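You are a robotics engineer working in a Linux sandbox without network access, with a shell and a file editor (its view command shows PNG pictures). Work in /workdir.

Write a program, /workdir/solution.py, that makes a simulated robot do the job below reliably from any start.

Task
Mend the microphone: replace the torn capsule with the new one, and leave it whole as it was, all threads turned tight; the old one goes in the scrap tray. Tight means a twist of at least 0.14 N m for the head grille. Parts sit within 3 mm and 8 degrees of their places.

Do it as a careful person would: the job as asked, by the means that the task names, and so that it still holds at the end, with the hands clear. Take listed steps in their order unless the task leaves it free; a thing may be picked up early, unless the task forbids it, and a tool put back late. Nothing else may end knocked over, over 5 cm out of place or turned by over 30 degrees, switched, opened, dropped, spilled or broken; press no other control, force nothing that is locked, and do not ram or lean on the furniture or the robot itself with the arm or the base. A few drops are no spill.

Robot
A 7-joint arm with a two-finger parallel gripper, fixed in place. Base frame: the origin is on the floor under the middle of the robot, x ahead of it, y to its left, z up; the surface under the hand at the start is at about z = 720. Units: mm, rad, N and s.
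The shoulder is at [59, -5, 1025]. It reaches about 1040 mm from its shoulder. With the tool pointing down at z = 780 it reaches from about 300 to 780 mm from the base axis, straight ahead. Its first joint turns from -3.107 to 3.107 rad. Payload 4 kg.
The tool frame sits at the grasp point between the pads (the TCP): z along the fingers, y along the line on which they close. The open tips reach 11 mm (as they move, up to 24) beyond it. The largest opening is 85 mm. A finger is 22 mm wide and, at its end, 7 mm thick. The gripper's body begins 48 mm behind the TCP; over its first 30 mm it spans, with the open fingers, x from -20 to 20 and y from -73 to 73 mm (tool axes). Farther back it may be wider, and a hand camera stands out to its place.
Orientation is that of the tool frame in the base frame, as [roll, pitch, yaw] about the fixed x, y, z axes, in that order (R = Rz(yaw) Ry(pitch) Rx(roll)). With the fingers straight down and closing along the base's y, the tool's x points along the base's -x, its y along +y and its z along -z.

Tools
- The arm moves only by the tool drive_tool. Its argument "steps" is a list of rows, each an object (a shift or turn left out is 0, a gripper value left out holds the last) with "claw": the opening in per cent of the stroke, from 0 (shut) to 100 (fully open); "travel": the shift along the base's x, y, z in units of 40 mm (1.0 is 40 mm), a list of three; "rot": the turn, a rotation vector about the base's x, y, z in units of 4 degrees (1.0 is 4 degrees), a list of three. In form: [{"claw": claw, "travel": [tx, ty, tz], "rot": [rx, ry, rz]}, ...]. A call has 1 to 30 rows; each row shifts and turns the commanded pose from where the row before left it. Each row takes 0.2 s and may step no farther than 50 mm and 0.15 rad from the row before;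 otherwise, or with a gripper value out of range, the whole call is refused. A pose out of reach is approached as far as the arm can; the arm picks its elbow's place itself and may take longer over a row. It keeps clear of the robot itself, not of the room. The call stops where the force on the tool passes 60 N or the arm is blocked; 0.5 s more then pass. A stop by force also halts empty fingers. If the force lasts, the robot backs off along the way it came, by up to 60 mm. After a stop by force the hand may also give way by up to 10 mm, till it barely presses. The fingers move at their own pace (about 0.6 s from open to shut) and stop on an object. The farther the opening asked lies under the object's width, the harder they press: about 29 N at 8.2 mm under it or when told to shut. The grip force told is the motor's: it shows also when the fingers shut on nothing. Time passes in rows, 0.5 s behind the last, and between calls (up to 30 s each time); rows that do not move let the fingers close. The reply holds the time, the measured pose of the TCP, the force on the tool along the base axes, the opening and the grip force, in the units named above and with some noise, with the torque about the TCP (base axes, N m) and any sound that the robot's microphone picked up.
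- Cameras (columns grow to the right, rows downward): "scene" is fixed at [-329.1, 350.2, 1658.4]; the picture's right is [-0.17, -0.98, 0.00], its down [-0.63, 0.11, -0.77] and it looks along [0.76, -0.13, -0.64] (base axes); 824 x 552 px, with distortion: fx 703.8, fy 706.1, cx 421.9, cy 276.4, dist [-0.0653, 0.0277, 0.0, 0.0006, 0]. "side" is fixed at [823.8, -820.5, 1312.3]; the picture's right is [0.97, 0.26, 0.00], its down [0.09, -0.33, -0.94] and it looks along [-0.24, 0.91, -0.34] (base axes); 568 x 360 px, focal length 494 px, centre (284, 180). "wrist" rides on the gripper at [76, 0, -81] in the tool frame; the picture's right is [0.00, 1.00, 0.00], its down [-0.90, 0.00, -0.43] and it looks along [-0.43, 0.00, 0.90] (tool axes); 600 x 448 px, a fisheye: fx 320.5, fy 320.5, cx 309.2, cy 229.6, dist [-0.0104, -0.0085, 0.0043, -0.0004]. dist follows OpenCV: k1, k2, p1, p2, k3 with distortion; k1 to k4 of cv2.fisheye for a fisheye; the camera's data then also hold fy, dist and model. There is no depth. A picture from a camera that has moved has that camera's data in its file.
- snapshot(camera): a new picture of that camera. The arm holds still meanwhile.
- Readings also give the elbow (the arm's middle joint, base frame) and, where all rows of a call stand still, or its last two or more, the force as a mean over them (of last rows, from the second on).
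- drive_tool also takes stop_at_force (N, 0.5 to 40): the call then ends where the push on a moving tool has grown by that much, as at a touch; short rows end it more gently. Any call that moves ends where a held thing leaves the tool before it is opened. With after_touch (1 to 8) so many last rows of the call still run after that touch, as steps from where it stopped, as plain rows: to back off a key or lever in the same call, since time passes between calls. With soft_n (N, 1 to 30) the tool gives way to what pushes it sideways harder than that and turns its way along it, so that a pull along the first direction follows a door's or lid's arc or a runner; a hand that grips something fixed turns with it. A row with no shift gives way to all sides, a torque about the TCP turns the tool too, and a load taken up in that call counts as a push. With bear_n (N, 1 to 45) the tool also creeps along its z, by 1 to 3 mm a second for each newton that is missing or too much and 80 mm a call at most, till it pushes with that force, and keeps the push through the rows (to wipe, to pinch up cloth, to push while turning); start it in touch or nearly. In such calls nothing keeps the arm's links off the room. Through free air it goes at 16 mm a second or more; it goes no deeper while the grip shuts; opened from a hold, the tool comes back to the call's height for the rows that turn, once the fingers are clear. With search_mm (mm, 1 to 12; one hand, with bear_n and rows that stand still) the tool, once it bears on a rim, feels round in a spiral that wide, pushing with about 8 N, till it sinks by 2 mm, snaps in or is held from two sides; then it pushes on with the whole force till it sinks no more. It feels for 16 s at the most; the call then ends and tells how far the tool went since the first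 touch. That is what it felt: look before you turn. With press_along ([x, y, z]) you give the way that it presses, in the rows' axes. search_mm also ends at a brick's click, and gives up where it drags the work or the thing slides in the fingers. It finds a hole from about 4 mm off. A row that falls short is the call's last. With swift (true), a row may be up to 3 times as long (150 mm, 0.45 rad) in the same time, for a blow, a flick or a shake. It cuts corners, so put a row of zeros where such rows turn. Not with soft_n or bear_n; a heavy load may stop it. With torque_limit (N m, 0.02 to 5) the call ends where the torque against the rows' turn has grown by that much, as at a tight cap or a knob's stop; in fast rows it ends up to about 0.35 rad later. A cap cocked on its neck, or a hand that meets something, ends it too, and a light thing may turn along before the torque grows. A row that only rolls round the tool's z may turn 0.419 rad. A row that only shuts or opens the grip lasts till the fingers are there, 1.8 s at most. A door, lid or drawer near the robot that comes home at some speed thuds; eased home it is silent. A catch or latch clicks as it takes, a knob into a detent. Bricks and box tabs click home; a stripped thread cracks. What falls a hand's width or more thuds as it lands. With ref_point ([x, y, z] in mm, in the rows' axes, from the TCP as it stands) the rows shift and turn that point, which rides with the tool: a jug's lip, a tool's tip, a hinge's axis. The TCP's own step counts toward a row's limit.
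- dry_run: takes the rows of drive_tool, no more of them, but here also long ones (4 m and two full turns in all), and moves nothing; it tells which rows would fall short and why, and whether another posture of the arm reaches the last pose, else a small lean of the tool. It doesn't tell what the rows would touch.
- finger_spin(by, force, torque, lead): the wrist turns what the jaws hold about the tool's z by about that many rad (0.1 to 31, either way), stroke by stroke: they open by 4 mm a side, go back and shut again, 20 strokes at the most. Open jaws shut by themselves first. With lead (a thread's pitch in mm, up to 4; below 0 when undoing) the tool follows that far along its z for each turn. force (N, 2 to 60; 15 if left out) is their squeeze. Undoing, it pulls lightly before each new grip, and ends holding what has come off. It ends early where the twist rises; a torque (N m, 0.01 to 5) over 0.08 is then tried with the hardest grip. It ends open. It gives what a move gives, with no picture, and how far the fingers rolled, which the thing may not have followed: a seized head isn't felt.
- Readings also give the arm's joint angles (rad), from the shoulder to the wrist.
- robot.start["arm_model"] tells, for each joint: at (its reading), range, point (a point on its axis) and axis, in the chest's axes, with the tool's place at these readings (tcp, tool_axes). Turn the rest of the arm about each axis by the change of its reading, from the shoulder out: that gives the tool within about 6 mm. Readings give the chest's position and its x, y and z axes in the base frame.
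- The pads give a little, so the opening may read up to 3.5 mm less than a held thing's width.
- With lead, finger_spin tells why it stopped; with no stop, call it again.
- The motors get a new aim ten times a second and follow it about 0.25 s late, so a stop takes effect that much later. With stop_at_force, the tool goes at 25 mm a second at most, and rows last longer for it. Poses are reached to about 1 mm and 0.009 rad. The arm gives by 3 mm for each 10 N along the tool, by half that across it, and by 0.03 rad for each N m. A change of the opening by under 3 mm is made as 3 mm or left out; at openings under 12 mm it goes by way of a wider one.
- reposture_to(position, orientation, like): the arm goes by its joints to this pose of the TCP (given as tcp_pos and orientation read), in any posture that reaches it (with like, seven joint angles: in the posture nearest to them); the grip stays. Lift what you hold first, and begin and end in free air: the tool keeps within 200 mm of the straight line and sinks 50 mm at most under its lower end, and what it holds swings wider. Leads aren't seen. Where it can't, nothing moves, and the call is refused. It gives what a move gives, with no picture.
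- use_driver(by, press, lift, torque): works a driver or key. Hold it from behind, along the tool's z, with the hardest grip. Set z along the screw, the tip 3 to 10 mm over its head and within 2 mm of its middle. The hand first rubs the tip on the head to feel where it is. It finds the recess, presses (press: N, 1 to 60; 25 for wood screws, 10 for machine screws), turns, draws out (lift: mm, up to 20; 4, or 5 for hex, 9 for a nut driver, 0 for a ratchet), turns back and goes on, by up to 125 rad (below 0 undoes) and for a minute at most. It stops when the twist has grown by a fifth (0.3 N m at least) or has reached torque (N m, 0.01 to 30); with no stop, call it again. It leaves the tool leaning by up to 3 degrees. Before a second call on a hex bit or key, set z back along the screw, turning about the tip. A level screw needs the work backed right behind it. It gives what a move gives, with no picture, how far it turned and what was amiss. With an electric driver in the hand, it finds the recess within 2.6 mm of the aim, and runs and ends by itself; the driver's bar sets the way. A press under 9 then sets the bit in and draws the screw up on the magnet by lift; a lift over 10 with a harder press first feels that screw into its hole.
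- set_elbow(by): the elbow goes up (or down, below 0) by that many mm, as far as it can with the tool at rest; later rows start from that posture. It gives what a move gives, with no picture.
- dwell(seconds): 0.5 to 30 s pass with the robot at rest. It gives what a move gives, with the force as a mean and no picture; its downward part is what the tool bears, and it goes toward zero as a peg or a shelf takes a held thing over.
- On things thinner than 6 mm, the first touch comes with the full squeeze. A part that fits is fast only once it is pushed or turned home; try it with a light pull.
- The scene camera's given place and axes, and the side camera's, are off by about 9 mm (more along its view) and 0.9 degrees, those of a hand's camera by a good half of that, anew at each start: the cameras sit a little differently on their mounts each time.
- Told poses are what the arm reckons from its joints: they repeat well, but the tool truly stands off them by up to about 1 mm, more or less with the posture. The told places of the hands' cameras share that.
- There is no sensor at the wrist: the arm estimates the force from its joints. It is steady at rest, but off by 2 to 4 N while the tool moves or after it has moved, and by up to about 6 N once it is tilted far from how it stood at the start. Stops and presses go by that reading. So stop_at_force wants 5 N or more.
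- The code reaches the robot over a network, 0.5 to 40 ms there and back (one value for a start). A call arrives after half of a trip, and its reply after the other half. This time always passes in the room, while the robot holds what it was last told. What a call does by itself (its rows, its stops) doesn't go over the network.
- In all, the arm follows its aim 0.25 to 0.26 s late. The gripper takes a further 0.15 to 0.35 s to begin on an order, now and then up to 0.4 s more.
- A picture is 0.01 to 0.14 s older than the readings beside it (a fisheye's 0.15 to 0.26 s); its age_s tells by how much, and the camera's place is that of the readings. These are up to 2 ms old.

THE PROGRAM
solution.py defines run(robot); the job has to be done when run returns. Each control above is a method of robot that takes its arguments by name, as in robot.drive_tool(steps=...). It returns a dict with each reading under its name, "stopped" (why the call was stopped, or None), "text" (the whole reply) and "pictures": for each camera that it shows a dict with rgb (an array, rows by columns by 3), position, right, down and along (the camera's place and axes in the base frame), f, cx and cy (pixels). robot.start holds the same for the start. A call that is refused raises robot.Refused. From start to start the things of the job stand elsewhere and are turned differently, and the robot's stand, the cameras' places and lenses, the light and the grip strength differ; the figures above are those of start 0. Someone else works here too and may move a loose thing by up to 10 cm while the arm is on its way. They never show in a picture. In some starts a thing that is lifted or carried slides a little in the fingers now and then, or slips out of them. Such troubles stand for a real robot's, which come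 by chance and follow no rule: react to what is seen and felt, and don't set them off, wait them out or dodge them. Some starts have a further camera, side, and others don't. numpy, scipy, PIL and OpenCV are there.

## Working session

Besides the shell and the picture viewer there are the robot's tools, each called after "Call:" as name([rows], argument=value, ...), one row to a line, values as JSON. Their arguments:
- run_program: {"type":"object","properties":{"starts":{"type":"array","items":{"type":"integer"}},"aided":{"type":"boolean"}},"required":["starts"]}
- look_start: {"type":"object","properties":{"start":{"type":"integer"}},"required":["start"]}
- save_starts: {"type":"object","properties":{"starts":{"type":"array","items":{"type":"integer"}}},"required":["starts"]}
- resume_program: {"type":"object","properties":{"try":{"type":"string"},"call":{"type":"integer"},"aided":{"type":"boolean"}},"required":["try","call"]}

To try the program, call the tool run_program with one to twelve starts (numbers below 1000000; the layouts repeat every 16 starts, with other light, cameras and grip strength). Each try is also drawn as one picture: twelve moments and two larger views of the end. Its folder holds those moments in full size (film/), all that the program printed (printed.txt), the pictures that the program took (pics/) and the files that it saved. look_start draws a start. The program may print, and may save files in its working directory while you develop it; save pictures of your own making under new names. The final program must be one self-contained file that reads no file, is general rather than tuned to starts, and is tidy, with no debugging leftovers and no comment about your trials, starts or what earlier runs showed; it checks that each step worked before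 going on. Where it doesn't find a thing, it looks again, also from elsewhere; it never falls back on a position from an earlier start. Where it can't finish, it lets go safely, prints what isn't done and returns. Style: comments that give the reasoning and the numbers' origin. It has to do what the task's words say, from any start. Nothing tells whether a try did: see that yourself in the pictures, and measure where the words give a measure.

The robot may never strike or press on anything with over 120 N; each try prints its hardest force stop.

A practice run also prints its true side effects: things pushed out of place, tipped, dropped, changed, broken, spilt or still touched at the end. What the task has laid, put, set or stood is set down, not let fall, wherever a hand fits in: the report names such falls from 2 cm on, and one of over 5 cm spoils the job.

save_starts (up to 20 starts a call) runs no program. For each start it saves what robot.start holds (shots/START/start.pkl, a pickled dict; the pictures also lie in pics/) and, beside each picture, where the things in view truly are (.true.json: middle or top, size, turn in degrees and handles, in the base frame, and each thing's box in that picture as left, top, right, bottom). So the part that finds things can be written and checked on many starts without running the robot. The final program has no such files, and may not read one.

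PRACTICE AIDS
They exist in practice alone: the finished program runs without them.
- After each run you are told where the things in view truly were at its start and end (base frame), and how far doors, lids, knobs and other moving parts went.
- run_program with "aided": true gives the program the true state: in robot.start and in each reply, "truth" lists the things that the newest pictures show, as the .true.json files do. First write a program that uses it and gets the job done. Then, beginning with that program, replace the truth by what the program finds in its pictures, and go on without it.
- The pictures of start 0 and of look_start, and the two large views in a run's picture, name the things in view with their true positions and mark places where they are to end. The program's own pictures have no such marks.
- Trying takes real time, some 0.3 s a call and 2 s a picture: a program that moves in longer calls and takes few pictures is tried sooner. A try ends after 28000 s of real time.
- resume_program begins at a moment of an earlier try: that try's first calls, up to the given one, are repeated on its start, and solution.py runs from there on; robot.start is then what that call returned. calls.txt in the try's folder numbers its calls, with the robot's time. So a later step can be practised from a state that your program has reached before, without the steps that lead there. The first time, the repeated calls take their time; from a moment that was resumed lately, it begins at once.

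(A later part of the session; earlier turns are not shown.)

View /workdir/v/card.png

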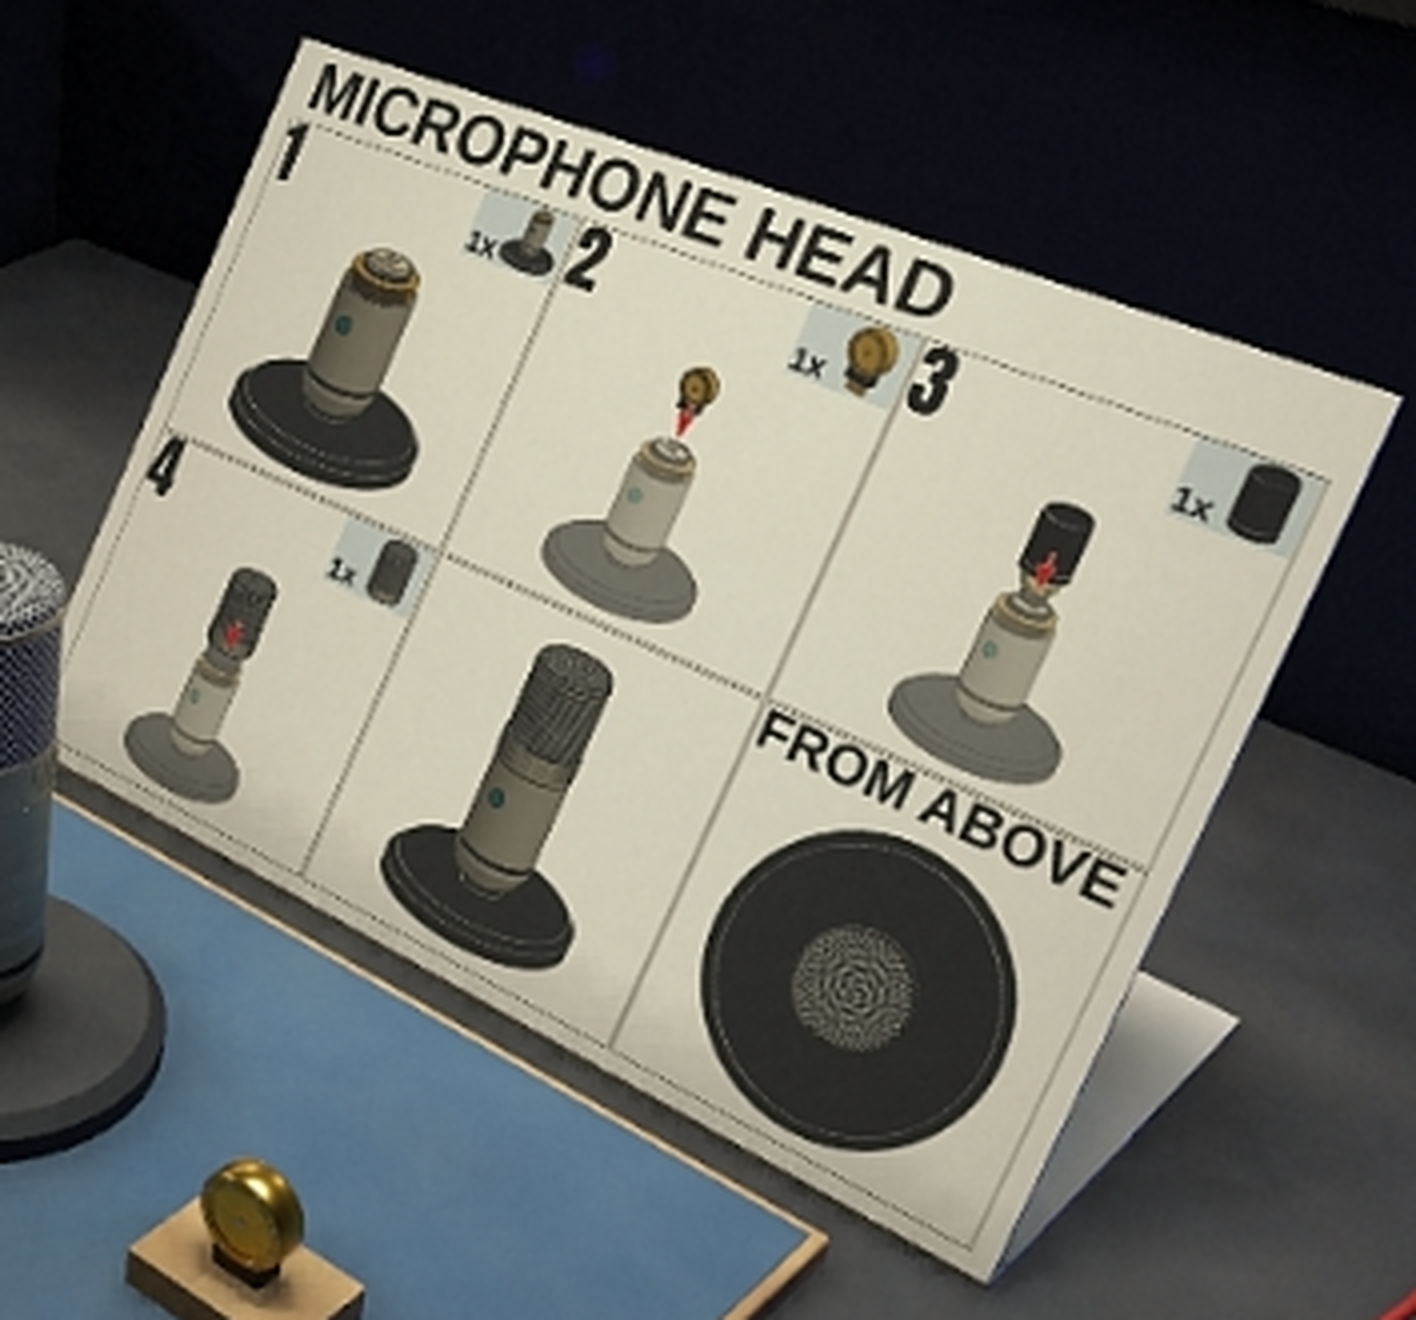

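View /workdir/v/a.png

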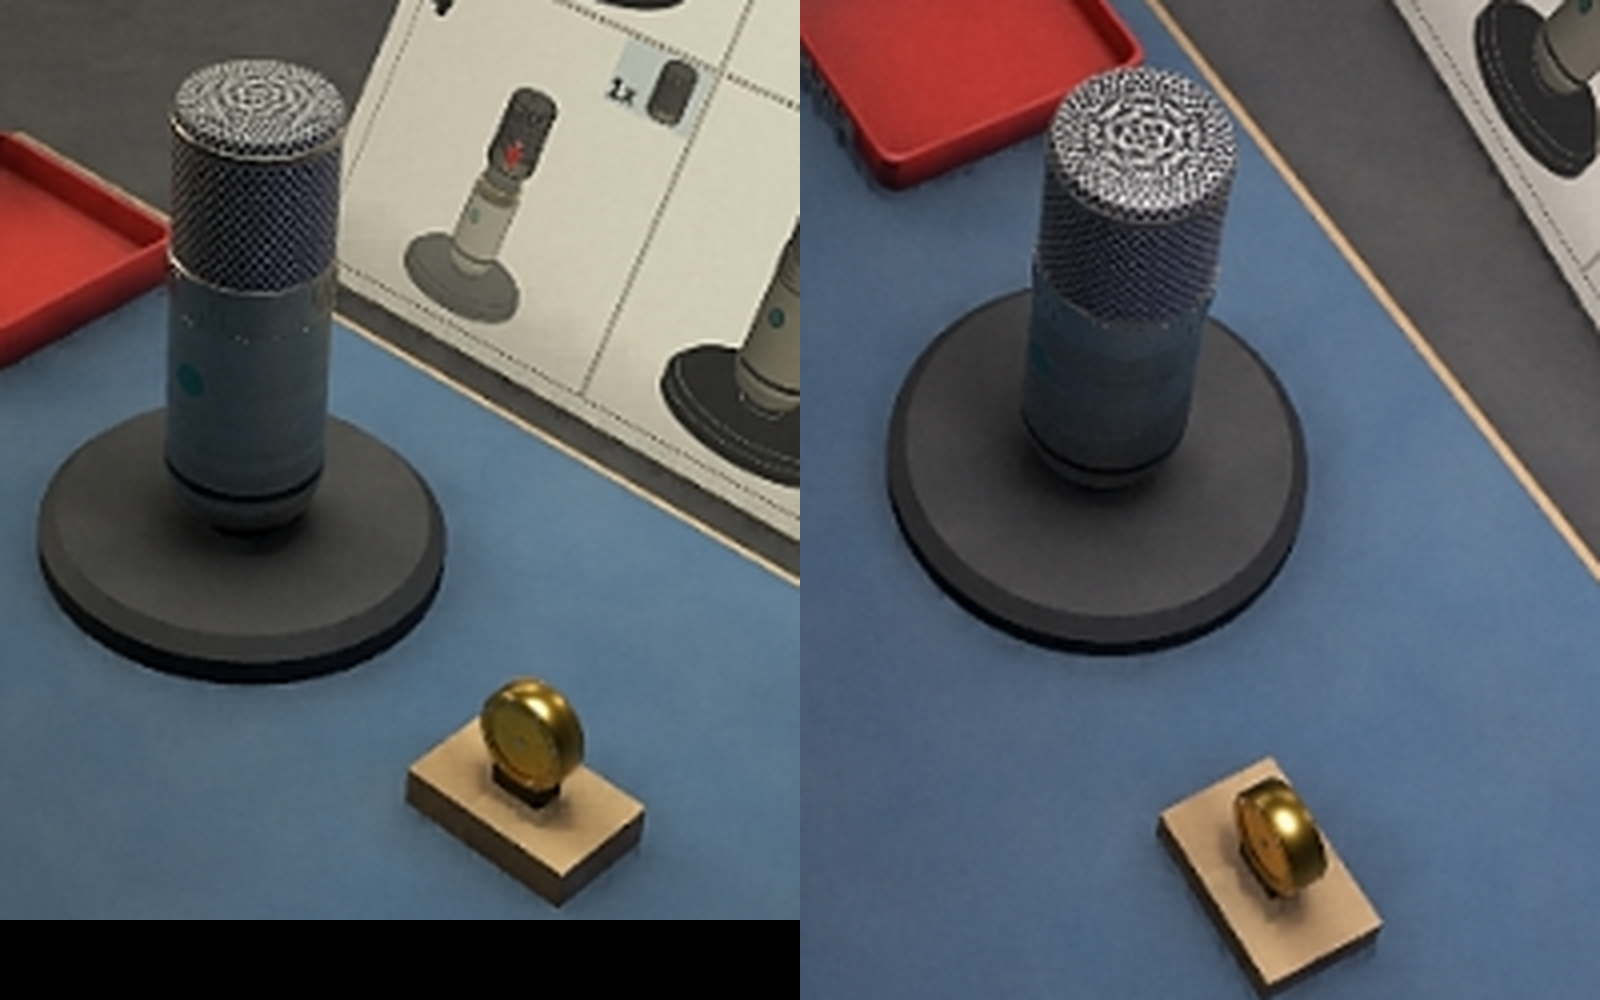

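```bash
cd /workdir; mkdir -p dev; cat > dev/base.py <<'EOF'
import numpy as np, pickle, time
from scipy.spatial.transform import Rotation as Rot

def down(yaw):
    """tool down, yaw=0: closing along base y, camera toward the robot"""
    return Rot.from_euler('z', yaw).as_matrix() @ np.diag([-1., 1., -1.])

class Arm:
    def __init__(s, robot):
        s.r = robot; s.last = robot.start; s.claw = 100.; s.n = 0
    @property
    def p(s): return np.array(s.last['tcp_pos'], float)
    @property
    def R(s): return Rot.from_euler('xyz', s.last['orientation']).as_matrix()
    def log(s, tag, full=False):
        l = s.last
        print(tag, 't', l['clock'], 'p', l['tcp_pos'], 'o', l['orientation'], 'F', l['wrist_force'], 'M', l['moment'], 'gap', l['finger_gap'], l['finger_force'], 'q', l['joint angles'], 'stop', l['stopped'])
        if full: print('   TEXT', l['text'].replace('\n', ' | '))
    def call(s, name, **k):
        s.last = getattr(s.r, name)(**k); return s.last
    def rows(s, p, R, step=40., rstep=0.12):
        d = np.asarray(p, float) - s.p
        w = Rot.from_matrix(R @ s.R.T).as_rotvec()
        n = int(max(1, np.ceil(np.linalg.norm(d) / step), np.ceil(np.linalg.norm(w) / rstep)))
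        return [dict(travel=list(map(float, d / n / 40)), rot=list(map(float, np.degrees(w) / n / 4))) for _ in range(n)]
    def go(s, p, R=None, step=40., rstep=0.12, **k):
        R = s.R if R is None else R
        rows = s.rows(p, R, step, rstep)
        while rows:
            s.call('drive_tool', steps=rows[:30], **k); rows = rows[30:]
            if s.last['stopped']: break
        return s.last
    def grip(s, mm, n=4):
        s.call('drive_tool', steps=[dict(claw=float(np.clip(mm / .85, 0, 100)))] * n)
    def snap(s, tag, cam='wrist'):
        r = s.r.snapshot(camera=cam)
        s.n += 1
        pickle.dump(r, open(f'snap_{s.n:02d}_{tag}.pkl', 'wb'))
        return r
def truth(r, name):
    t = r['truth']
    return [x for x in t if x['name'] == name]
EOF
cat > dev/e1.py <<'EOF'
def run(robot):
    a = Arm(robot)
    print(robot.start['truth'])
    g = np.array(truth(robot.start, 'head grille')[0]['centre'])
    c = np.array(truth(robot.start, 'capsule')[0]['centre'])
    yaw = np.radians(45)
    a.go([g[0], g[1], 1000], down(yaw)); a.log('above', True); print(a.last.keys(), list(a.last['pictures']))
    r = a.snap('g'); print(r.keys(), r['text'])
    a.go([g[0], g[1], 940], down(yaw)); a.log('above')
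    a.snap('g')
    a.go([c[0], c[1], 940], down(yaw)); a.log('above')
    a.go([c[0], c[1], 820], down(yaw)); a.log('above')
    a.snap('c')
    a.go([c[0], c[1], 790], down(yaw)); a.log('above')
    a.snap('c')
    a.go([c[0], c[1], 950], down(yaw)); a.log('above')
    a.go([g[0], g[1], 950], down(yaw)); a.log('above')
    a.go([g[0], g[1], 890], down(yaw), step=15); a.log('down')
    a.snap('g')
    a.call('finger_spin', by=-6.3, force=20, lead=-1.0); a.log('spin', True)
    a.snap('g')
EOF
cat dev/base.py dev/e1.py > solution.py
```

```text
(no output)
```

Call:
run_program(starts=[0], aided=true)

```text
start 0: the program ran to its end; ended at 51 s after 15 calls; force stops 0; side effects: none; picture: runs/002_start0/film.png
truly, at the start (base frame, mm): capsule middle [653.0, 73.0, 761.0], turned -45.0 degrees; head grille middle [568.0, 200.0, 875.0], turned -45.0 degrees; scrap tray top [469.0, 363.0, 736.0], turned -45.0 degrees; announcer microphone middle [568.0, 200.0, 795.0], turned -45.0 degrees; blue work board middle [547.0, 179.0, 733.0], turned -45.0 degrees
truly, at the end (base frame, mm): capsule middle [653.0, 73.0, 761.0], turned -45.0 degrees; head grille middle [564.0, 202.0, 876.0], turned -48.0 degrees; scrap tray top [469.0, 363.0, 736.0], turned -45.0 degrees; announcer microphone middle [564.0, 202.0, 795.0], turned -47.0 degrees; blue work board middle [547.0, 179.0, 733.0], turned -45.0 degrees; scrap tray middle [469.0, 363.0, 743.0], turned -45.0 degrees; microphone leaflet middle [721.0, 433.0, 853.0], turned -38.0 degrees; red synthesiser plug middle [887.0, -51.0, 727.0], turned -45.0 degrees
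5.0 | finger_force: 0.0 | joint angles: [-0.106, 0.848, -1.14, 1.138, 0.75, 1.567, 3.061] | elbow: [368.8, -42.1, 1308.1] | joints allow a turn about the tool's z of: [6.283, 0.0] | chest position: [0.1, -0.0, 1024.8] | chest axes: [[1.0, 0.0, 0.0], [0.0, 1.0, 0.0], [0.0, 0.0, 1.0]]
dict_keys(['stopped', 'text', 'clock', 'tcp_pos', 'orientation', 'wrist_force', 'moment', 'finger_gap', 'finger_force', 'joint angles', 'elbow', "joints allow a turn about the tool's z of", 'chest position', 'chest axes', 'truth', 'pictures']) []
dict_keys(['stopped', 'text', 'taken', 'truth', 'pictures']) taken
above t 3.0 p [567.9, 200.5, 939.9] o [3.14, 0.004, -2.351] F [-0.4, -0.7, -0.8] M [0.08, -0.15, 0.16] gap 85.0 0.3 q [-0.129, 0.897, -1.11, 1.271, 0.785, 1.417, 3.016] stop None
above t 5.1 p [638.5, 93.3, 939.3] o [-3.141, 0.0, -2.356] F [-1.2, 1.0, -0.2] M [0.01, -0.33, 0.15] gap 85.0 0.1 q [-0.248, 1.408, -2.028, 1.087, 1.639, 2.049, 3.067] stop None
above t 6.4 p [648.7, 75.5, 849.2] o [-3.138, -0.002, -2.372] F [-0.1, 0.3, -1.2] M [0.09, -0.15, -0.07] gap 85.0 0.0 q [-0.342, 1.459, -1.784, 1.18, 1.55, 1.812, 3.06] stop None
above t 7.3 p [651.0, 72.6, 819.0] o [3.138, 0.004, -2.372] F [-1.1, -0.5, 0.1] M [0.22, -0.17, 0.2] gap 85.0 0.1 q [-0.36, 1.494, -1.744, 1.201, 1.559, 1.756, 3.063] stop None
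above t 8.1 p [650.2, 71.8, 831.5] o [3.136, 0.002, -2.379] F [-0.2, -0.6, -0.6] M [0.2, -0.36, 0.08] gap 85.0 0.1 q [-0.356, 1.489, -1.777, 1.19, 1.566, 1.789, 3.06] stop None
above t 10.3 p [568.5, 198.1, 950.0] o [-3.138, -0.005, -2.356] F [-0.5, -0.2, -1.1] M [0.01, -0.24, 0.06] gap 85.0 0.1 q [-0.166, 1.21, -1.71, 1.244, 1.267, 1.815, 2.787] stop None
down t 12.6 p [567.7, 201.1, 890.0] o [3.14, 0.0, -2.356] F [-0.1, -0.5, 0.1] M [0.1, -0.36, -0.04] gap 85.0 0.0 q [-0.187, 1.295, -1.667, 1.342, 1.321, 1.723, 2.74] stop None
spin t 51.2 p [564.0, 202.4, 892.2] o [-3.138, 0.005, -2.354] F [-0.5, -0.6, -1.7] M [0.16, -0.26, 0.14] gap 68.2 0.0 q [-0.183, 1.075, -1.326, 1.361, 1.038, 1.457, 2.841] stop None
   TEXT clock: 51.2 | tcp_pos: [564.0, 202.4, 892.2] | orientation: [-3.138, 0.005, -2.354] | wrist_force: [-0.5, -0.6, -1.7] | mean force: [-0.46, -0.57, -1.7] | moment: [0.16, -0.26, 0.14] | finger_gap: 68.2 | finger_force: 0.0 | joint angles: [-0.183, 1.075, -1.326, 1.361, 1.038, 1.457, 2.841] | elbow: [419.1, -77.1, 1230.9] | chest position: [0.1, -0.0, 1024.8] | chest axes: [[1.0, 0.0, 0.0], [0.0, 1.0, 0.0], [0.0, 0.0, 1.0]] | fingers rolled: -6.283 | strokes: 3
```

```bash
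cd /workdir; ls -R runs/002_start0 | head -60; cat runs/002_start0/calls.txt | cut -c1-250; head -c 3000 runs/002_start0/printed.txt
```

```text
runs/002_start0:
calls.txt
film
film.png
pics
printed.txt
snap_01_g.pkl
snap_02_g.pkl
snap_03_c.pkl
snap_04_c.pkl
snap_05_g.pkl
snap_06_g.pkl
solution.py

runs/002_start0/film:
00_0s.png
01_0s.png
02_5s.png
03_5s.png
04_5s.png
05_10s.png
06_10s.png
07_51s.png
08_51s.png
09_51s.png
10_51s.png
11_51s.png

runs/002_start0/pics:
000_scene.json
000_scene.png
000_side.json
000_side.png
000_wrist.json
000_wrist.png
002_wrist.json
002_wrist.png
004_wrist.json
004_wrist.png
008_wrist.json
008_wrist.png
010_wrist.json
010_wrist.png
015_wrist.json
015_wrist.png
018_wrist.json
018_wrist.png
1 2.1 s drive_tool
2 2.1 s snapshot
3 3.0 s drive_tool
4 3.0 s snapshot
5 5.1 s drive_tool
6 6.4 s drive_tool
7 6.4 s snapshot
8 7.3 s drive_tool
9 7.3 s snapshot
10 8.1 s drive_tool
11 10.3 s drive_tool
12 12.6 s drive_tool
13 12.6 s snapshot
14 51.2 s finger_spin
15 51.2 s snapshot
[{'name': 'capsule', 'centre': [653.0, 73.0, 761.0], 'size': [32.0, 12.0, 46.0], 'yaw': -45.0, 'tilt': 0, 'foot_top_z': [738.0, 784.0]}, {'name': 'head grille', 'centre': [568.0, 200.0, 875.0], 'size': [55.0, 55.0, 73.0], 'yaw': -45.0, 'tilt': 0, 'foot_top_z': [838.0, 911.0]}, {'name': 'scrap tray', 'top': [469.0, 363.0, 736.0], 'size': [100.0, 100.0], 'yaw': -45.0}, {'name': 'announcer microphone', 'centre': [568.0, 200.0, 795.0], 'size': [140.0, 140.0, 126.0], 'yaw': -45.0, 'tilt': 0, 'foot_top_z': [732.0, 858.0]}, {'name': 'blue work board', 'centre': [547.0, 179.0, 733.0], 'size': [520.0, 320.0, 26.0], 'yaw': -45.0, 'tilt': 0, 'foot_top_z': [720.0, 746.0]}]
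above t 2.1 p [568.9, 199.4, 1000.4] o [-3.141, -0.004, -2.358] F [-1.1, -1.1, 0.3] M [0.19, -0.36, 0.01] gap 85.0 0.0 q [-0.106, 0.848, -1.14, 1.138, 0.75, 1.567, 3.061] stop None
   TEXT clock: 2.1 | tcp_pos: [568.9, 199.4, 1000.4] | orientation: [-3.141, -0.004, -2.358] | wrist_force: [-1.1, -1.1, 0.3] | moment: [0.19, -0.36, 0.01] | finger_gap: 85.0 | finger_force: 0.0 | joint angles: [-0.106, 0.848, -1.14, 1.138, 0.75, 1.567, 3.061] | elbow: [368.8, -42.1, 1308.1] | joints allow a turn about the tool's z of: [6.283, 0.0] | chest position: [0.1, -0.0, 1024.8] | chest axes: [[1.0, 0.0, 0.0], [0.0, 1.0, 0.0], [0.0, 0.0, 1.0]]
dict_keys(['stopped', 'text', 'clock', 'tcp_pos', 'orientation', 'wrist_force', 'moment', 'finger_gap', 'finger_force', 'joint angles', 'elbow', "joints allow a turn about the tool's z of", 'chest position', 'chest axes', 'truth', 'pictures']) []
dict_keys(['stopped', 'text', 'taken', 'truth', 'pictures']) taken
above t 3.0 p [567.9, 200.5, 939.9] o [3.14, 0.004, -2.351] F [-0.4, -0.7, -0.8] M [0.08, -0.15, 0.16] gap 85.0 0.3 q [-0.129, 0.897, -1.11, 1.271, 0.785, 1.417, 3.016] stop None
above t 5.1 p [638.5, 93.3, 939.3] o [-3.141, 0.0, -2.356] F [-1.2, 1.0, -0.2] M [0.01, -0.33, 0.15] gap 85.0 0.1 q [-0.248, 1.408, -2.028, 1.087, 1.639, 2.049, 3.067] stop None
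above t 6.4 p [648.7, 75.5, 849.2] o [-3.138, -0.002, -2.372] F [-0.1, 0.3, -1.2] M [0.09, -0.15, -0.07] gap 85.0 0.0 q [-0.342, 1.459, -1.784, 1.18, 1.55, 1.812, 3.06] stop None
above t 7.3 p [651.0, 72.6, 819.0] o [3.138, 0.004, -2.372] F [-1.1, -0.5, 0.1] M [0.22, -0.17, 0.2] gap 85.0 0.1 q [-0.36, 1.494, -1.744, 1.201, 1.559, 1.756, 3.063] stop None
above t 8.1 p [650.2, 71.8, 831.5] o [3.136, 0.002, -2.379] F [-0.2, -0.6, -0.6] M [0.2, -0.36, 0.08] gap 85.0 0.1 q [-0.356, 1.489, -1.777, 1.19, 1.566, 1.789, 3.06] stop None
above t 10.3 p [568.5, 198.1, 950.0] o [-3.138, -0.005, -2.356] F [-0.5, -0.2, -1.1] M [0.01, -0.24, 0.06] gap 85.0 0.1 q [-0.166, 1.21, -1.71, 1.244, 1.267, 1.815, 2.787] stop None
down t 12.6 p [567.7, 201.1, 890.0] o [3.14, 0.0, -2.356] F [-0.1, -0.5, 0.1] M [0.1, -0.36, -0.04] gap 85.0 0.0 q [-0.187, 1.295, -1.667, 1.342, 1.321, 1.723, 2.74] stop None
spin t 51.2 p [564.0, 202.4, 892.2] o [-3.138, 0.005, -2.354] F [-0.5, -0.6, -1.7] M [0.16, -0.26, 0.14] gap 68.2 0.0 q [-0.183, 1.0
```

View /workdir/runs/002_start0/film.png

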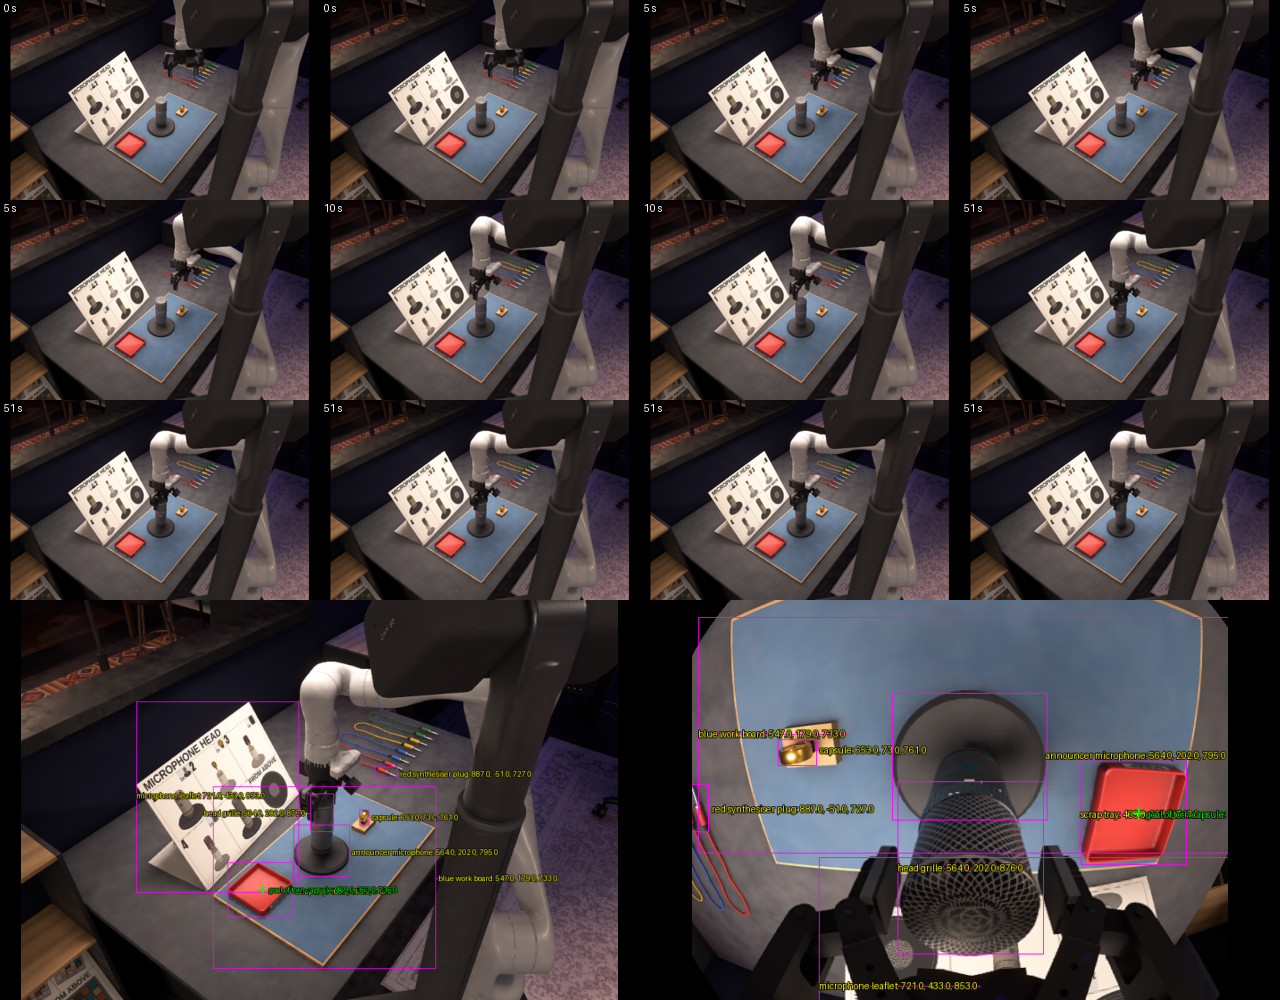

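```bash
cd /workdir; cat > dev/mont.py <<'EOF'
import sys
from PIL import Image, ImageDraw
def mont(files, out, cols=3, scale=1.0, crop=None):
    ims=[Image.open(f).convert('RGB') for f in files]
    if crop: ims=[i.crop(crop) for i in ims]
    ims=[i.resize((int(i.width*scale),int(i.height*scale)),Image.LANCZOS) for i in ims]
    w=max(i.width for i in ims);h=max(i.height for i in ims)
    M=Image.new('RGB',(w*min(cols,len(ims)),h*((len(ims)+cols-1)//cols)))
    for k,i in enumerate(ims):
        ImageDraw.Draw(i).text((4,4),'/'.join(files[k].split('/')[-3::2]),fill=(0,255,0))
        M.paste(i,((k%cols)*w,(k//cols)*h))
    M.save(out)
if __name__=='__main__':
    import argparse
    p=argparse.ArgumentParser();p.add_argument('files',nargs='+');p.add_argument('-o',default='v/a.png');p.add_argument('-c',type=int,default=3);p.add_argument('-s',type=float,default=1);p.add_argument('-k',default=None)
    a=p.parse_args();mont(a.files,a.o,a.c,a.s,tuple(map(int,a.k.split(','))) if a.k else None)
EOF
python3 dev/mont.py runs/002_start0/pics/0{02,04,08,10,15,18}_wrist.png
python3 -c "
import pickle
for s in range(16):
    d=pickle.load(open(f'shots/{s}/start.pkl','rb'))
    w=d['pictures']['wrist']
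    print(s,d['joint angles'],w['rgb'].shape,w['f'],w['cx'],w['cy'],w['dist'],(w['position']-d['tcp_pos']).round(1),w['along'],d['pictures']['scene']['position'],d['arm_model']['point'][:2])
"
```

```text
0 [-0.171, 0.286, -0.737, 1.323, 0.19, 1.606, 2.604] (448, 600, 3) 320.5 309.2 229.6 [-0.0104 -0.0085  0.0043 -0.0004] [-76.9   0.   81.2] [ 4.282e-01  7.000e-04 -9.037e-01] [-329.1  350.2 1658.4] [[60.0, 0.0, -128.4], [59.1, -5.3, 0.0]]
1 [0.644, 0.236, -0.049, 1.3, 0.01, 1.607, 2.45] (448, 600, 3) 320.5 309.2 229.6 [-0.0104 -0.0085  0.0043 -0.0004] [-76.    0.3  82.1] [ 0.4263 -0.001  -0.9046] [ 274.7 -675.4 1535.8] [[60.0, 0.0, -128.4], [63.2, -4.3, 0.0]]
2 [0.176, 0.021, -0.223, 1.515, 0.005, 1.606, 2.742] (448, 600, 3) 320.5 309.2 229.6 [-0.0104 -0.0085  0.0043 -0.0004] [-76.2  -0.2  81.9] [ 4.310e-01 -1.000e-04 -9.024e-01] [ 684.4 -564.  1354.5] [[60.0, 0.0, -128.4], [60.9, -5.3, 0.0]]
3 [0.297, 0.476, -0.394, 1.281, 0.18, 1.419, 2.463] (448, 600, 3) 320.5 309.2 229.6 [-0.0104 -0.0085  0.0043 -0.0004] [-76.6   0.5  81.8] [ 4.310e-01  3.000e-04 -9.024e-01] [ 906.  -289.1 1479.9] [[60.0, 0.0, -128.4], [61.6, -5.1, 0.0]]
4 [-0.215, 0.23, 0.476, 1.337, -0.105, 1.599, -2.464] (448, 600, 3) 320.5 309.2 229.6 [-0.0104 -0.0085  0.0043 -0.0004] [-77.1   0.4  82. ] [ 0.4288  0.0017 -0.9034] [ 828.9 -540.1 1535.8] [[60.0, 0.0, -128.4], [58.9, -5.3, 0.0]]
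5 [-1.424, 0.12, 0.009, 1.566, 0.0, 1.456, -1.709] (448, 600, 3) 320.5 309.2 229.6 [-0.0104 -0.0085  0.0043 -0.0004] [-77.4  -0.1  81.9] [ 4.288e-01  2.000e-04 -9.034e-01] [ 167.5 -713.7 1596.9] [[60.0, 0.0, -128.4], [54.7, -0.8, 0.0]]
6 [2.122, -0.714, 1.332, 1.655, 0.689, 1.66, 2.353] (448, 600, 3) 320.5 309.2 229.6 [-0.0104 -0.0085  0.0043 -0.0004] [-77.4  -0.1  81.9] [ 0.4293  0.0018 -0.9032] [ 775.4 -391.2 1523.1] [[60.0, 0.0, -128.4], [64.6, 2.8, 0.0]]
7 [-0.012, 0.253, 0.686, 1.489, -0.161, 1.456, -2.442] (448, 600, 3) 320.5 309.2 229.6 [-0.0104 -0.0085  0.0043 -0.0004] [-77.2  -0.5  81.6] [ 4.306e-01  9.000e-04 -9.026e-01] [-153.2  315.5 1407.6] [[60.0, 0.0, -128.4], [59.9, -5.4, 0.0]]
8 [0.648, 0.237, -0.049, 1.255, 0.012, 1.651, 2.447] (448, 600, 3) 320.5 309.2 229.6 [-0.0104 -0.0085  0.0043 -0.0004] [-76.6   0.5  81.8] [ 0.4297 -0.0021 -0.903 ] [ -12.6  667.3 1336.3] [[60.0, 0.0, -128.4], [63.2, -4.3, 0.0]]
9 [1.344, 0.335, -0.079, 1.429, 0.026, 1.377, 1.719] (448, 600, 3) 320.5 309.2 229.6 [-0.0104 -0.0085  0.0043 -0.0004] [-77.2  -1.3  82. ] [ 4.306e-01 -2.000e-04 -9.025e-01] [ 693.3 -163.4 1539.8] [[60.0, 0.0, -128.4], [65.2, -1.2, 0.0]]
10 [0.949, 0.26, 0.026, 1.368, -0.007, 1.515, 2.218] (448, 600, 3) 320.5 309.2 229.6 [-0.0104 -0.0085  0.0043 -0.0004] [-76.4   0.6  81.7] [ 0.4295 -0.0023 -0.9031] [ 656.1 -445.8 1504.1] [[60.0, 0.0, -128.4], [64.4, -3.1, 0.0]]
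11 [0.012, 0.162, -0.515, 1.388, 0.08, 1.611, 2.625] (448, 600, 3) 320.5 309.2 229.6 [-0.0104 -0.0085  0.0043 -0.0004] [-77.5   0.2  81.9] [ 4.311e-01  8.000e-04 -9.023e-01] [ 817.9 -494.7 1862. ] [[60.0, 0.0, -128.4], [60.1, -5.4, 0.0]]
12 [-0.719, 0.426, -1.194, 1.454, 0.396, 1.525, 2.681] (448, 600, 3) 320.5 309.2 229.6 [-0.0104 -0.0085  0.0043 -0.0004] [-77.3   0.9  81.6] [ 0.4286 -0.0015 -0.9035] [ 889.1 -445.  1866.4] [[60.0, 0.0, -128.4], [56.5, -4.0, 0.0]]
13 [1.19, 0.264, -0.017, 1.457, 0.005, 1.422, 1.934] (448, 600, 3) 320.5 309.2 229.6 [-0.0104 -0.0085  0.0043 -0.0004] [-75.8   0.1  81.9] [ 4.312e-01  2.000e-04 -9.023e-01] [ 689.3 -180.5 1614.7] [[60.0, 0.0, -128.4], [65.0, -2.0, 0.0]]
14 [0.068, 0.311, 0.618, 1.412, -0.178, 1.477, -2.595] (448, 600, 3) 320.5 309.2 229.6 [-0.0104 -0.0085  0.0043 -0.0004] [-76.2  -0.1  81.9] [ 0.4299  0.0028 -0.9029] [ 794.5 -301.2 1589.2] [[60.0, 0.0, -128.4], [60.4, -5.4, 0.0]]
15 [-0.923, 0.553, -1.545, 1.407, 0.559, 1.695, 2.602] (448, 600, 3) 320.5 309.2 229.6 [-0.0104 -0.0085  0.0043 -0.0004] [-76.1   0.4  81.9] [ 4.311e-01  7.000e-04 -9.022e-01] [  81.2  478.1 1500.1] [[60.0, 0.0, -128.4], [55.7, -3.2, 0.0]]
```

View /workdir/v/a.png

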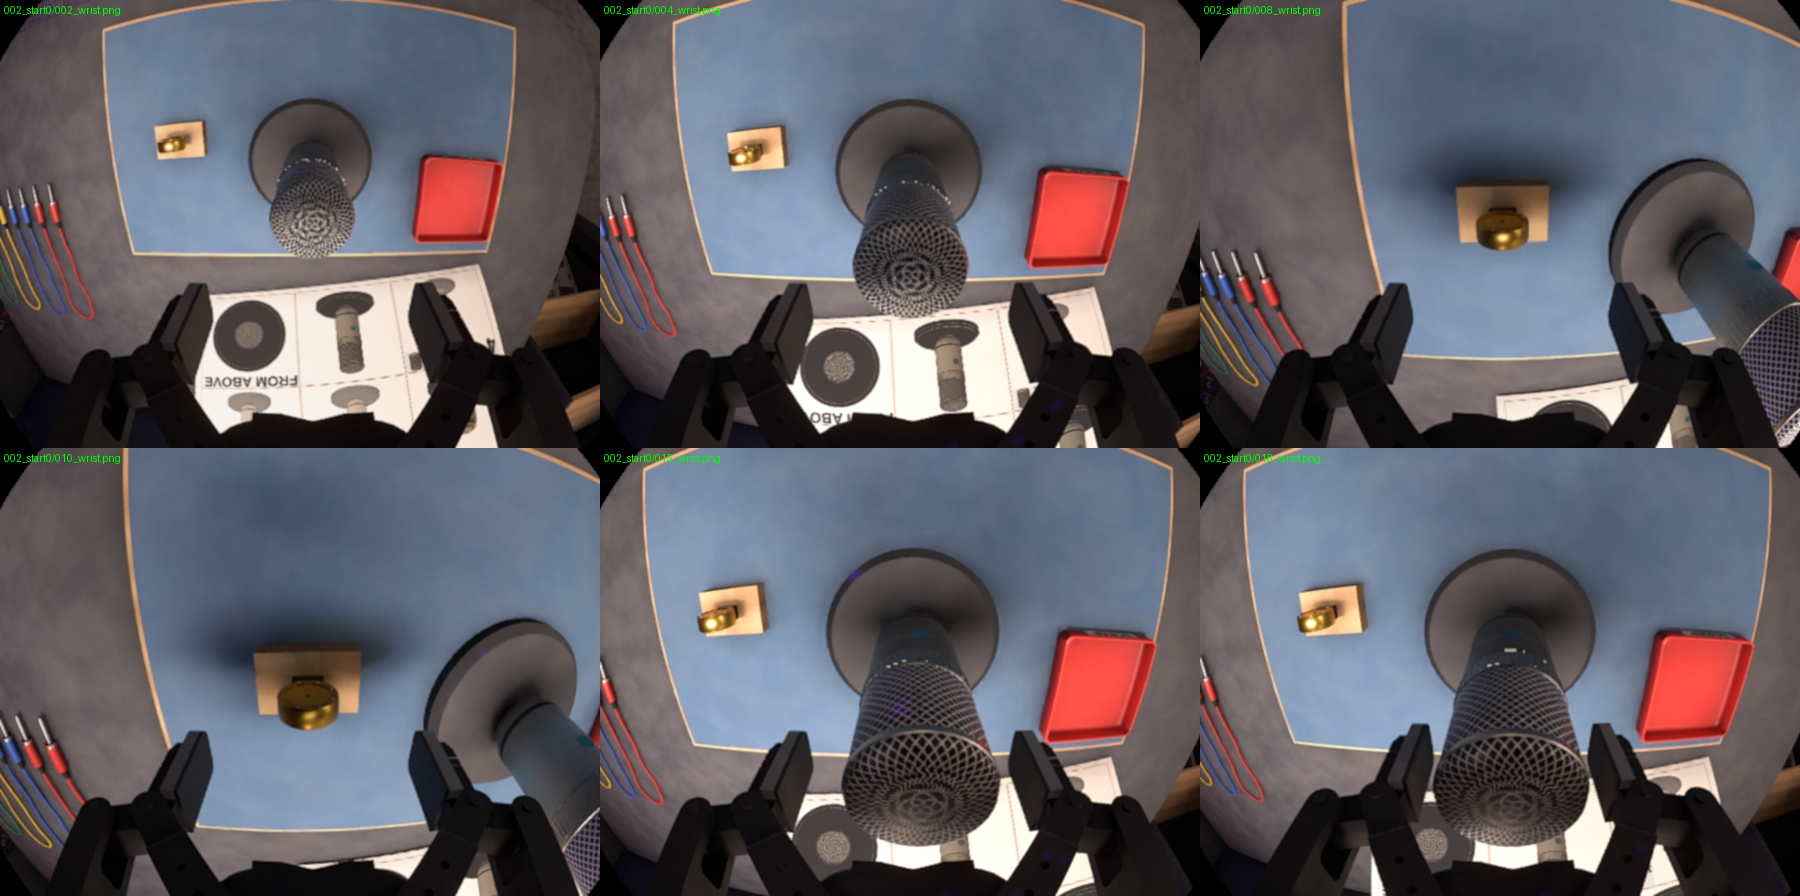

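```bash
cd /workdir; cat >> dev/base.py <<'EOF'
def wrap(a): return (a + np.pi) % (2 * np.pi) - np.pi
def repost(a, p, yaw):
    q1 = np.arctan2(p[1], p[0] - 60)
    like = [q1, 0.6, 0, 1.3, 0, 1.3, wrap(np.pi + yaw - q1)]
    a.call('reposture_to', position=list(map(float, p)), orientation=list(map(float, Rot.from_matrix(down(yaw)).as_euler('xyz'))), like=list(map(float, like)))
EOF
cat > dev/e1.py <<'EOF'
def run(robot):
    a = Arm(robot)
    g = np.array(truth(robot.start, 'head grille')[0]['centre'])
    c = np.array(truth(robot.start, 'capsule')[0]['centre'])
    yaw = np.radians(-135)
    repost(a, [g[0], g[1], 1020], yaw); a.log('above', True)
    a.snap('g')
    a.go([g[0], g[1], 940], down(yaw)); a.log('above')
    a.go([g[0], g[1], 890], down(yaw), step=15); a.log('down')
    a.go([g[0], g[1], 890], down(yaw), step=15); a.log('down')
    a.snap('g')
    for i in range(3):
        a.call('finger_spin', by=-12.5, force=20, lead=-1.0); a.log('spin', True)
        print(a.last['truth'])
        a.snap('g')
        if a.last['finger_gap'] < 58: break
EOF
cat dev/base.py dev/e1.py > solution.py
```

```text
(no output)
```

Call:
run_program(starts=[0], aided=true)

```text
start 0: the program ran to its end; ended at 225 s after 12 calls; force stops 0; side effects: none; picture: runs/003_start0/film.png
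truly, at the start (base frame, mm): capsule middle [653.0, 73.0, 761.0], turned -45.0 degrees; head grille middle [568.0, 200.0, 875.0], turned -45.0 degrees; scrap tray top [469.0, 363.0, 736.0], turned -45.0 degrees; announcer microphone middle [568.0, 200.0, 795.0], turned -45.0 degrees; blue work board middle [547.0, 179.0, 733.0], turned -45.0 degrees
truly, at the end (base frame, mm): capsule middle [653.0, 73.0, 761.0], turned -45.0 degrees; head grille middle [571.0, 200.0, 879.0], turned 143.0 degrees; scrap tray top [469.0, 363.0, 736.0], turned -45.0 degrees; announcer microphone middle [571.0, 200.0, 795.0], turned -24.0 degrees; blue work board middle [547.0, 179.0, 733.0], turned -45.0 degrees; scrap tray middle [469.0, 363.0, 743.0], turned -45.0 degrees; microphone leaflet middle [721.0, 433.0, 853.0], turned -38.0 degrees; red synthesiser plug middle [887.0, -51.0, 727.0], turned -45.0 degrees
announcer microphone', 'centre': [569.0, 201.0, 795.0], 'size': [140.0, 140.0, 126.0], 'yaw': -42.0, 'tilt': 0, 'foot_top_z': [732.0, 858.0]}, {'name': 'blue work board', 'centre': [547.0, 179.0, 733.0], 'size': [520.0, 320.0, 26.0], 'yaw': -45.0, 'tilt': 0, 'foot_top_z': [720.0, 746.0]}, {'name': 'scrap tray', 'centre': [469.0, 363.0, 743.0], 'size': [110.0, 110.0, 22.0], 'yaw': -45.0, 'tilt': 0, 'foot_top_z': [732.0, 754.0]}, {'name': 'microphone leaflet', 'centre': [721.0, 433.0, 853.0], 'size': [420.0, 193.0, 265.0], 'yaw': -38.0, 'tilt': 0, 'foot_top_z': [720.0, 985.0]}, {'name': 'red synthesiser plug', 'centre': [887.0, -51.0, 727.0], 'size': [14.0, 14.0, 76.0], 'yaw': -45.0, 'tilt': 90, 'foot_top_z': [720.0, 734.0]}]
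spin t 225.2 p [569.2, 202.6, 904.0] o [-3.14, -0.01, 2.052] F [-0.6, -0.8, -1.0] M [0.18, -0.32, -0.03] gap 68.2 0.1 q [0.117, 0.738, -0.471, 1.326, 0.328, 1.157, 1.438] stop None
   TEXT clock: 225.2 | tcp_pos: [569.2, 202.6, 904.0] | orientation: [-3.14, -0.01, 2.052] | wrist_force: [-0.6, -0.8, -1.0] | mean force: [-0.67, -0.83, -1.05] | moment: [0.18, -0.32, -0.03] | finger_gap: 68.2 | finger_force: 0.1 | joint angles: [0.117, 0.738, -0.471, 1.326, 0.328, 1.157, 1.438] | elbow: [339.8, 26.9, 1338.0] | chest position: [0.1, -0.0, 1024.8] | chest axes: [[1.0, 0.0, 0.0], [0.0, 1.0, 0.0], [0.0, 0.0, 1.0]] | fingers rolled: -6.702 | strokes: 9
[{'name': 'capsule', 'centre': [653.0, 73.0, 761.0], 'size': [32.0, 12.0, 46.0], 'yaw': -45.0, 'tilt': 0, 'foot_top_z': [738.0, 784.0]}, {'name': 'head grille', 'centre': [571.0, 200.0, 879.0], 'size': [55.0, 55.0, 73.0], 'yaw': 143.0, 'tilt': 0, 'foot_top_z': [843.0, 916.0]}, {'name': 'scrap tray', 'top': [469.0, 363.0, 736.0], 'size': [100.0, 100.0], 'yaw': -45.0}, {'name': 'announcer microphone', 'centre': [571.0, 200.0, 795.0], 'size': [140.0, 140.0, 126.0], 'yaw': -24.0, 'tilt': 0, 'foot_top_z': [732.0, 858.0]}, {'name': 'blue work board', 'centre': [547.0, 179.0, 733.0], 'size': [520.0, 320.0, 26.0], 'yaw': -45.0, 'tilt': 0, 'foot_top_z': [720.0, 746.0]}, {'name': 'scrap tray', 'centre': [469.0, 363.0, 743.0], 'size': [110.0, 110.0, 22.0], 'yaw': -45.0, 'tilt': 0, 'foot_top_z': [732.0, 754.0]}, {'name': 'microphone leaflet', 'centre': [721.0, 433.0, 853.0], 'size': [420.0, 193.0, 265.0], 'yaw': -38.0, 'tilt': 0, 'foot_top_z': [720.0, 985.0]}, {'name': 'red synthesiser plug', 'centre': [887.0, -51.0, 727.0], 'size': [14.0, 14.0, 76.0], 'yaw': -45.0, 'tilt': 90, 'foot_top_z': [720.0, 734.0]}]
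```

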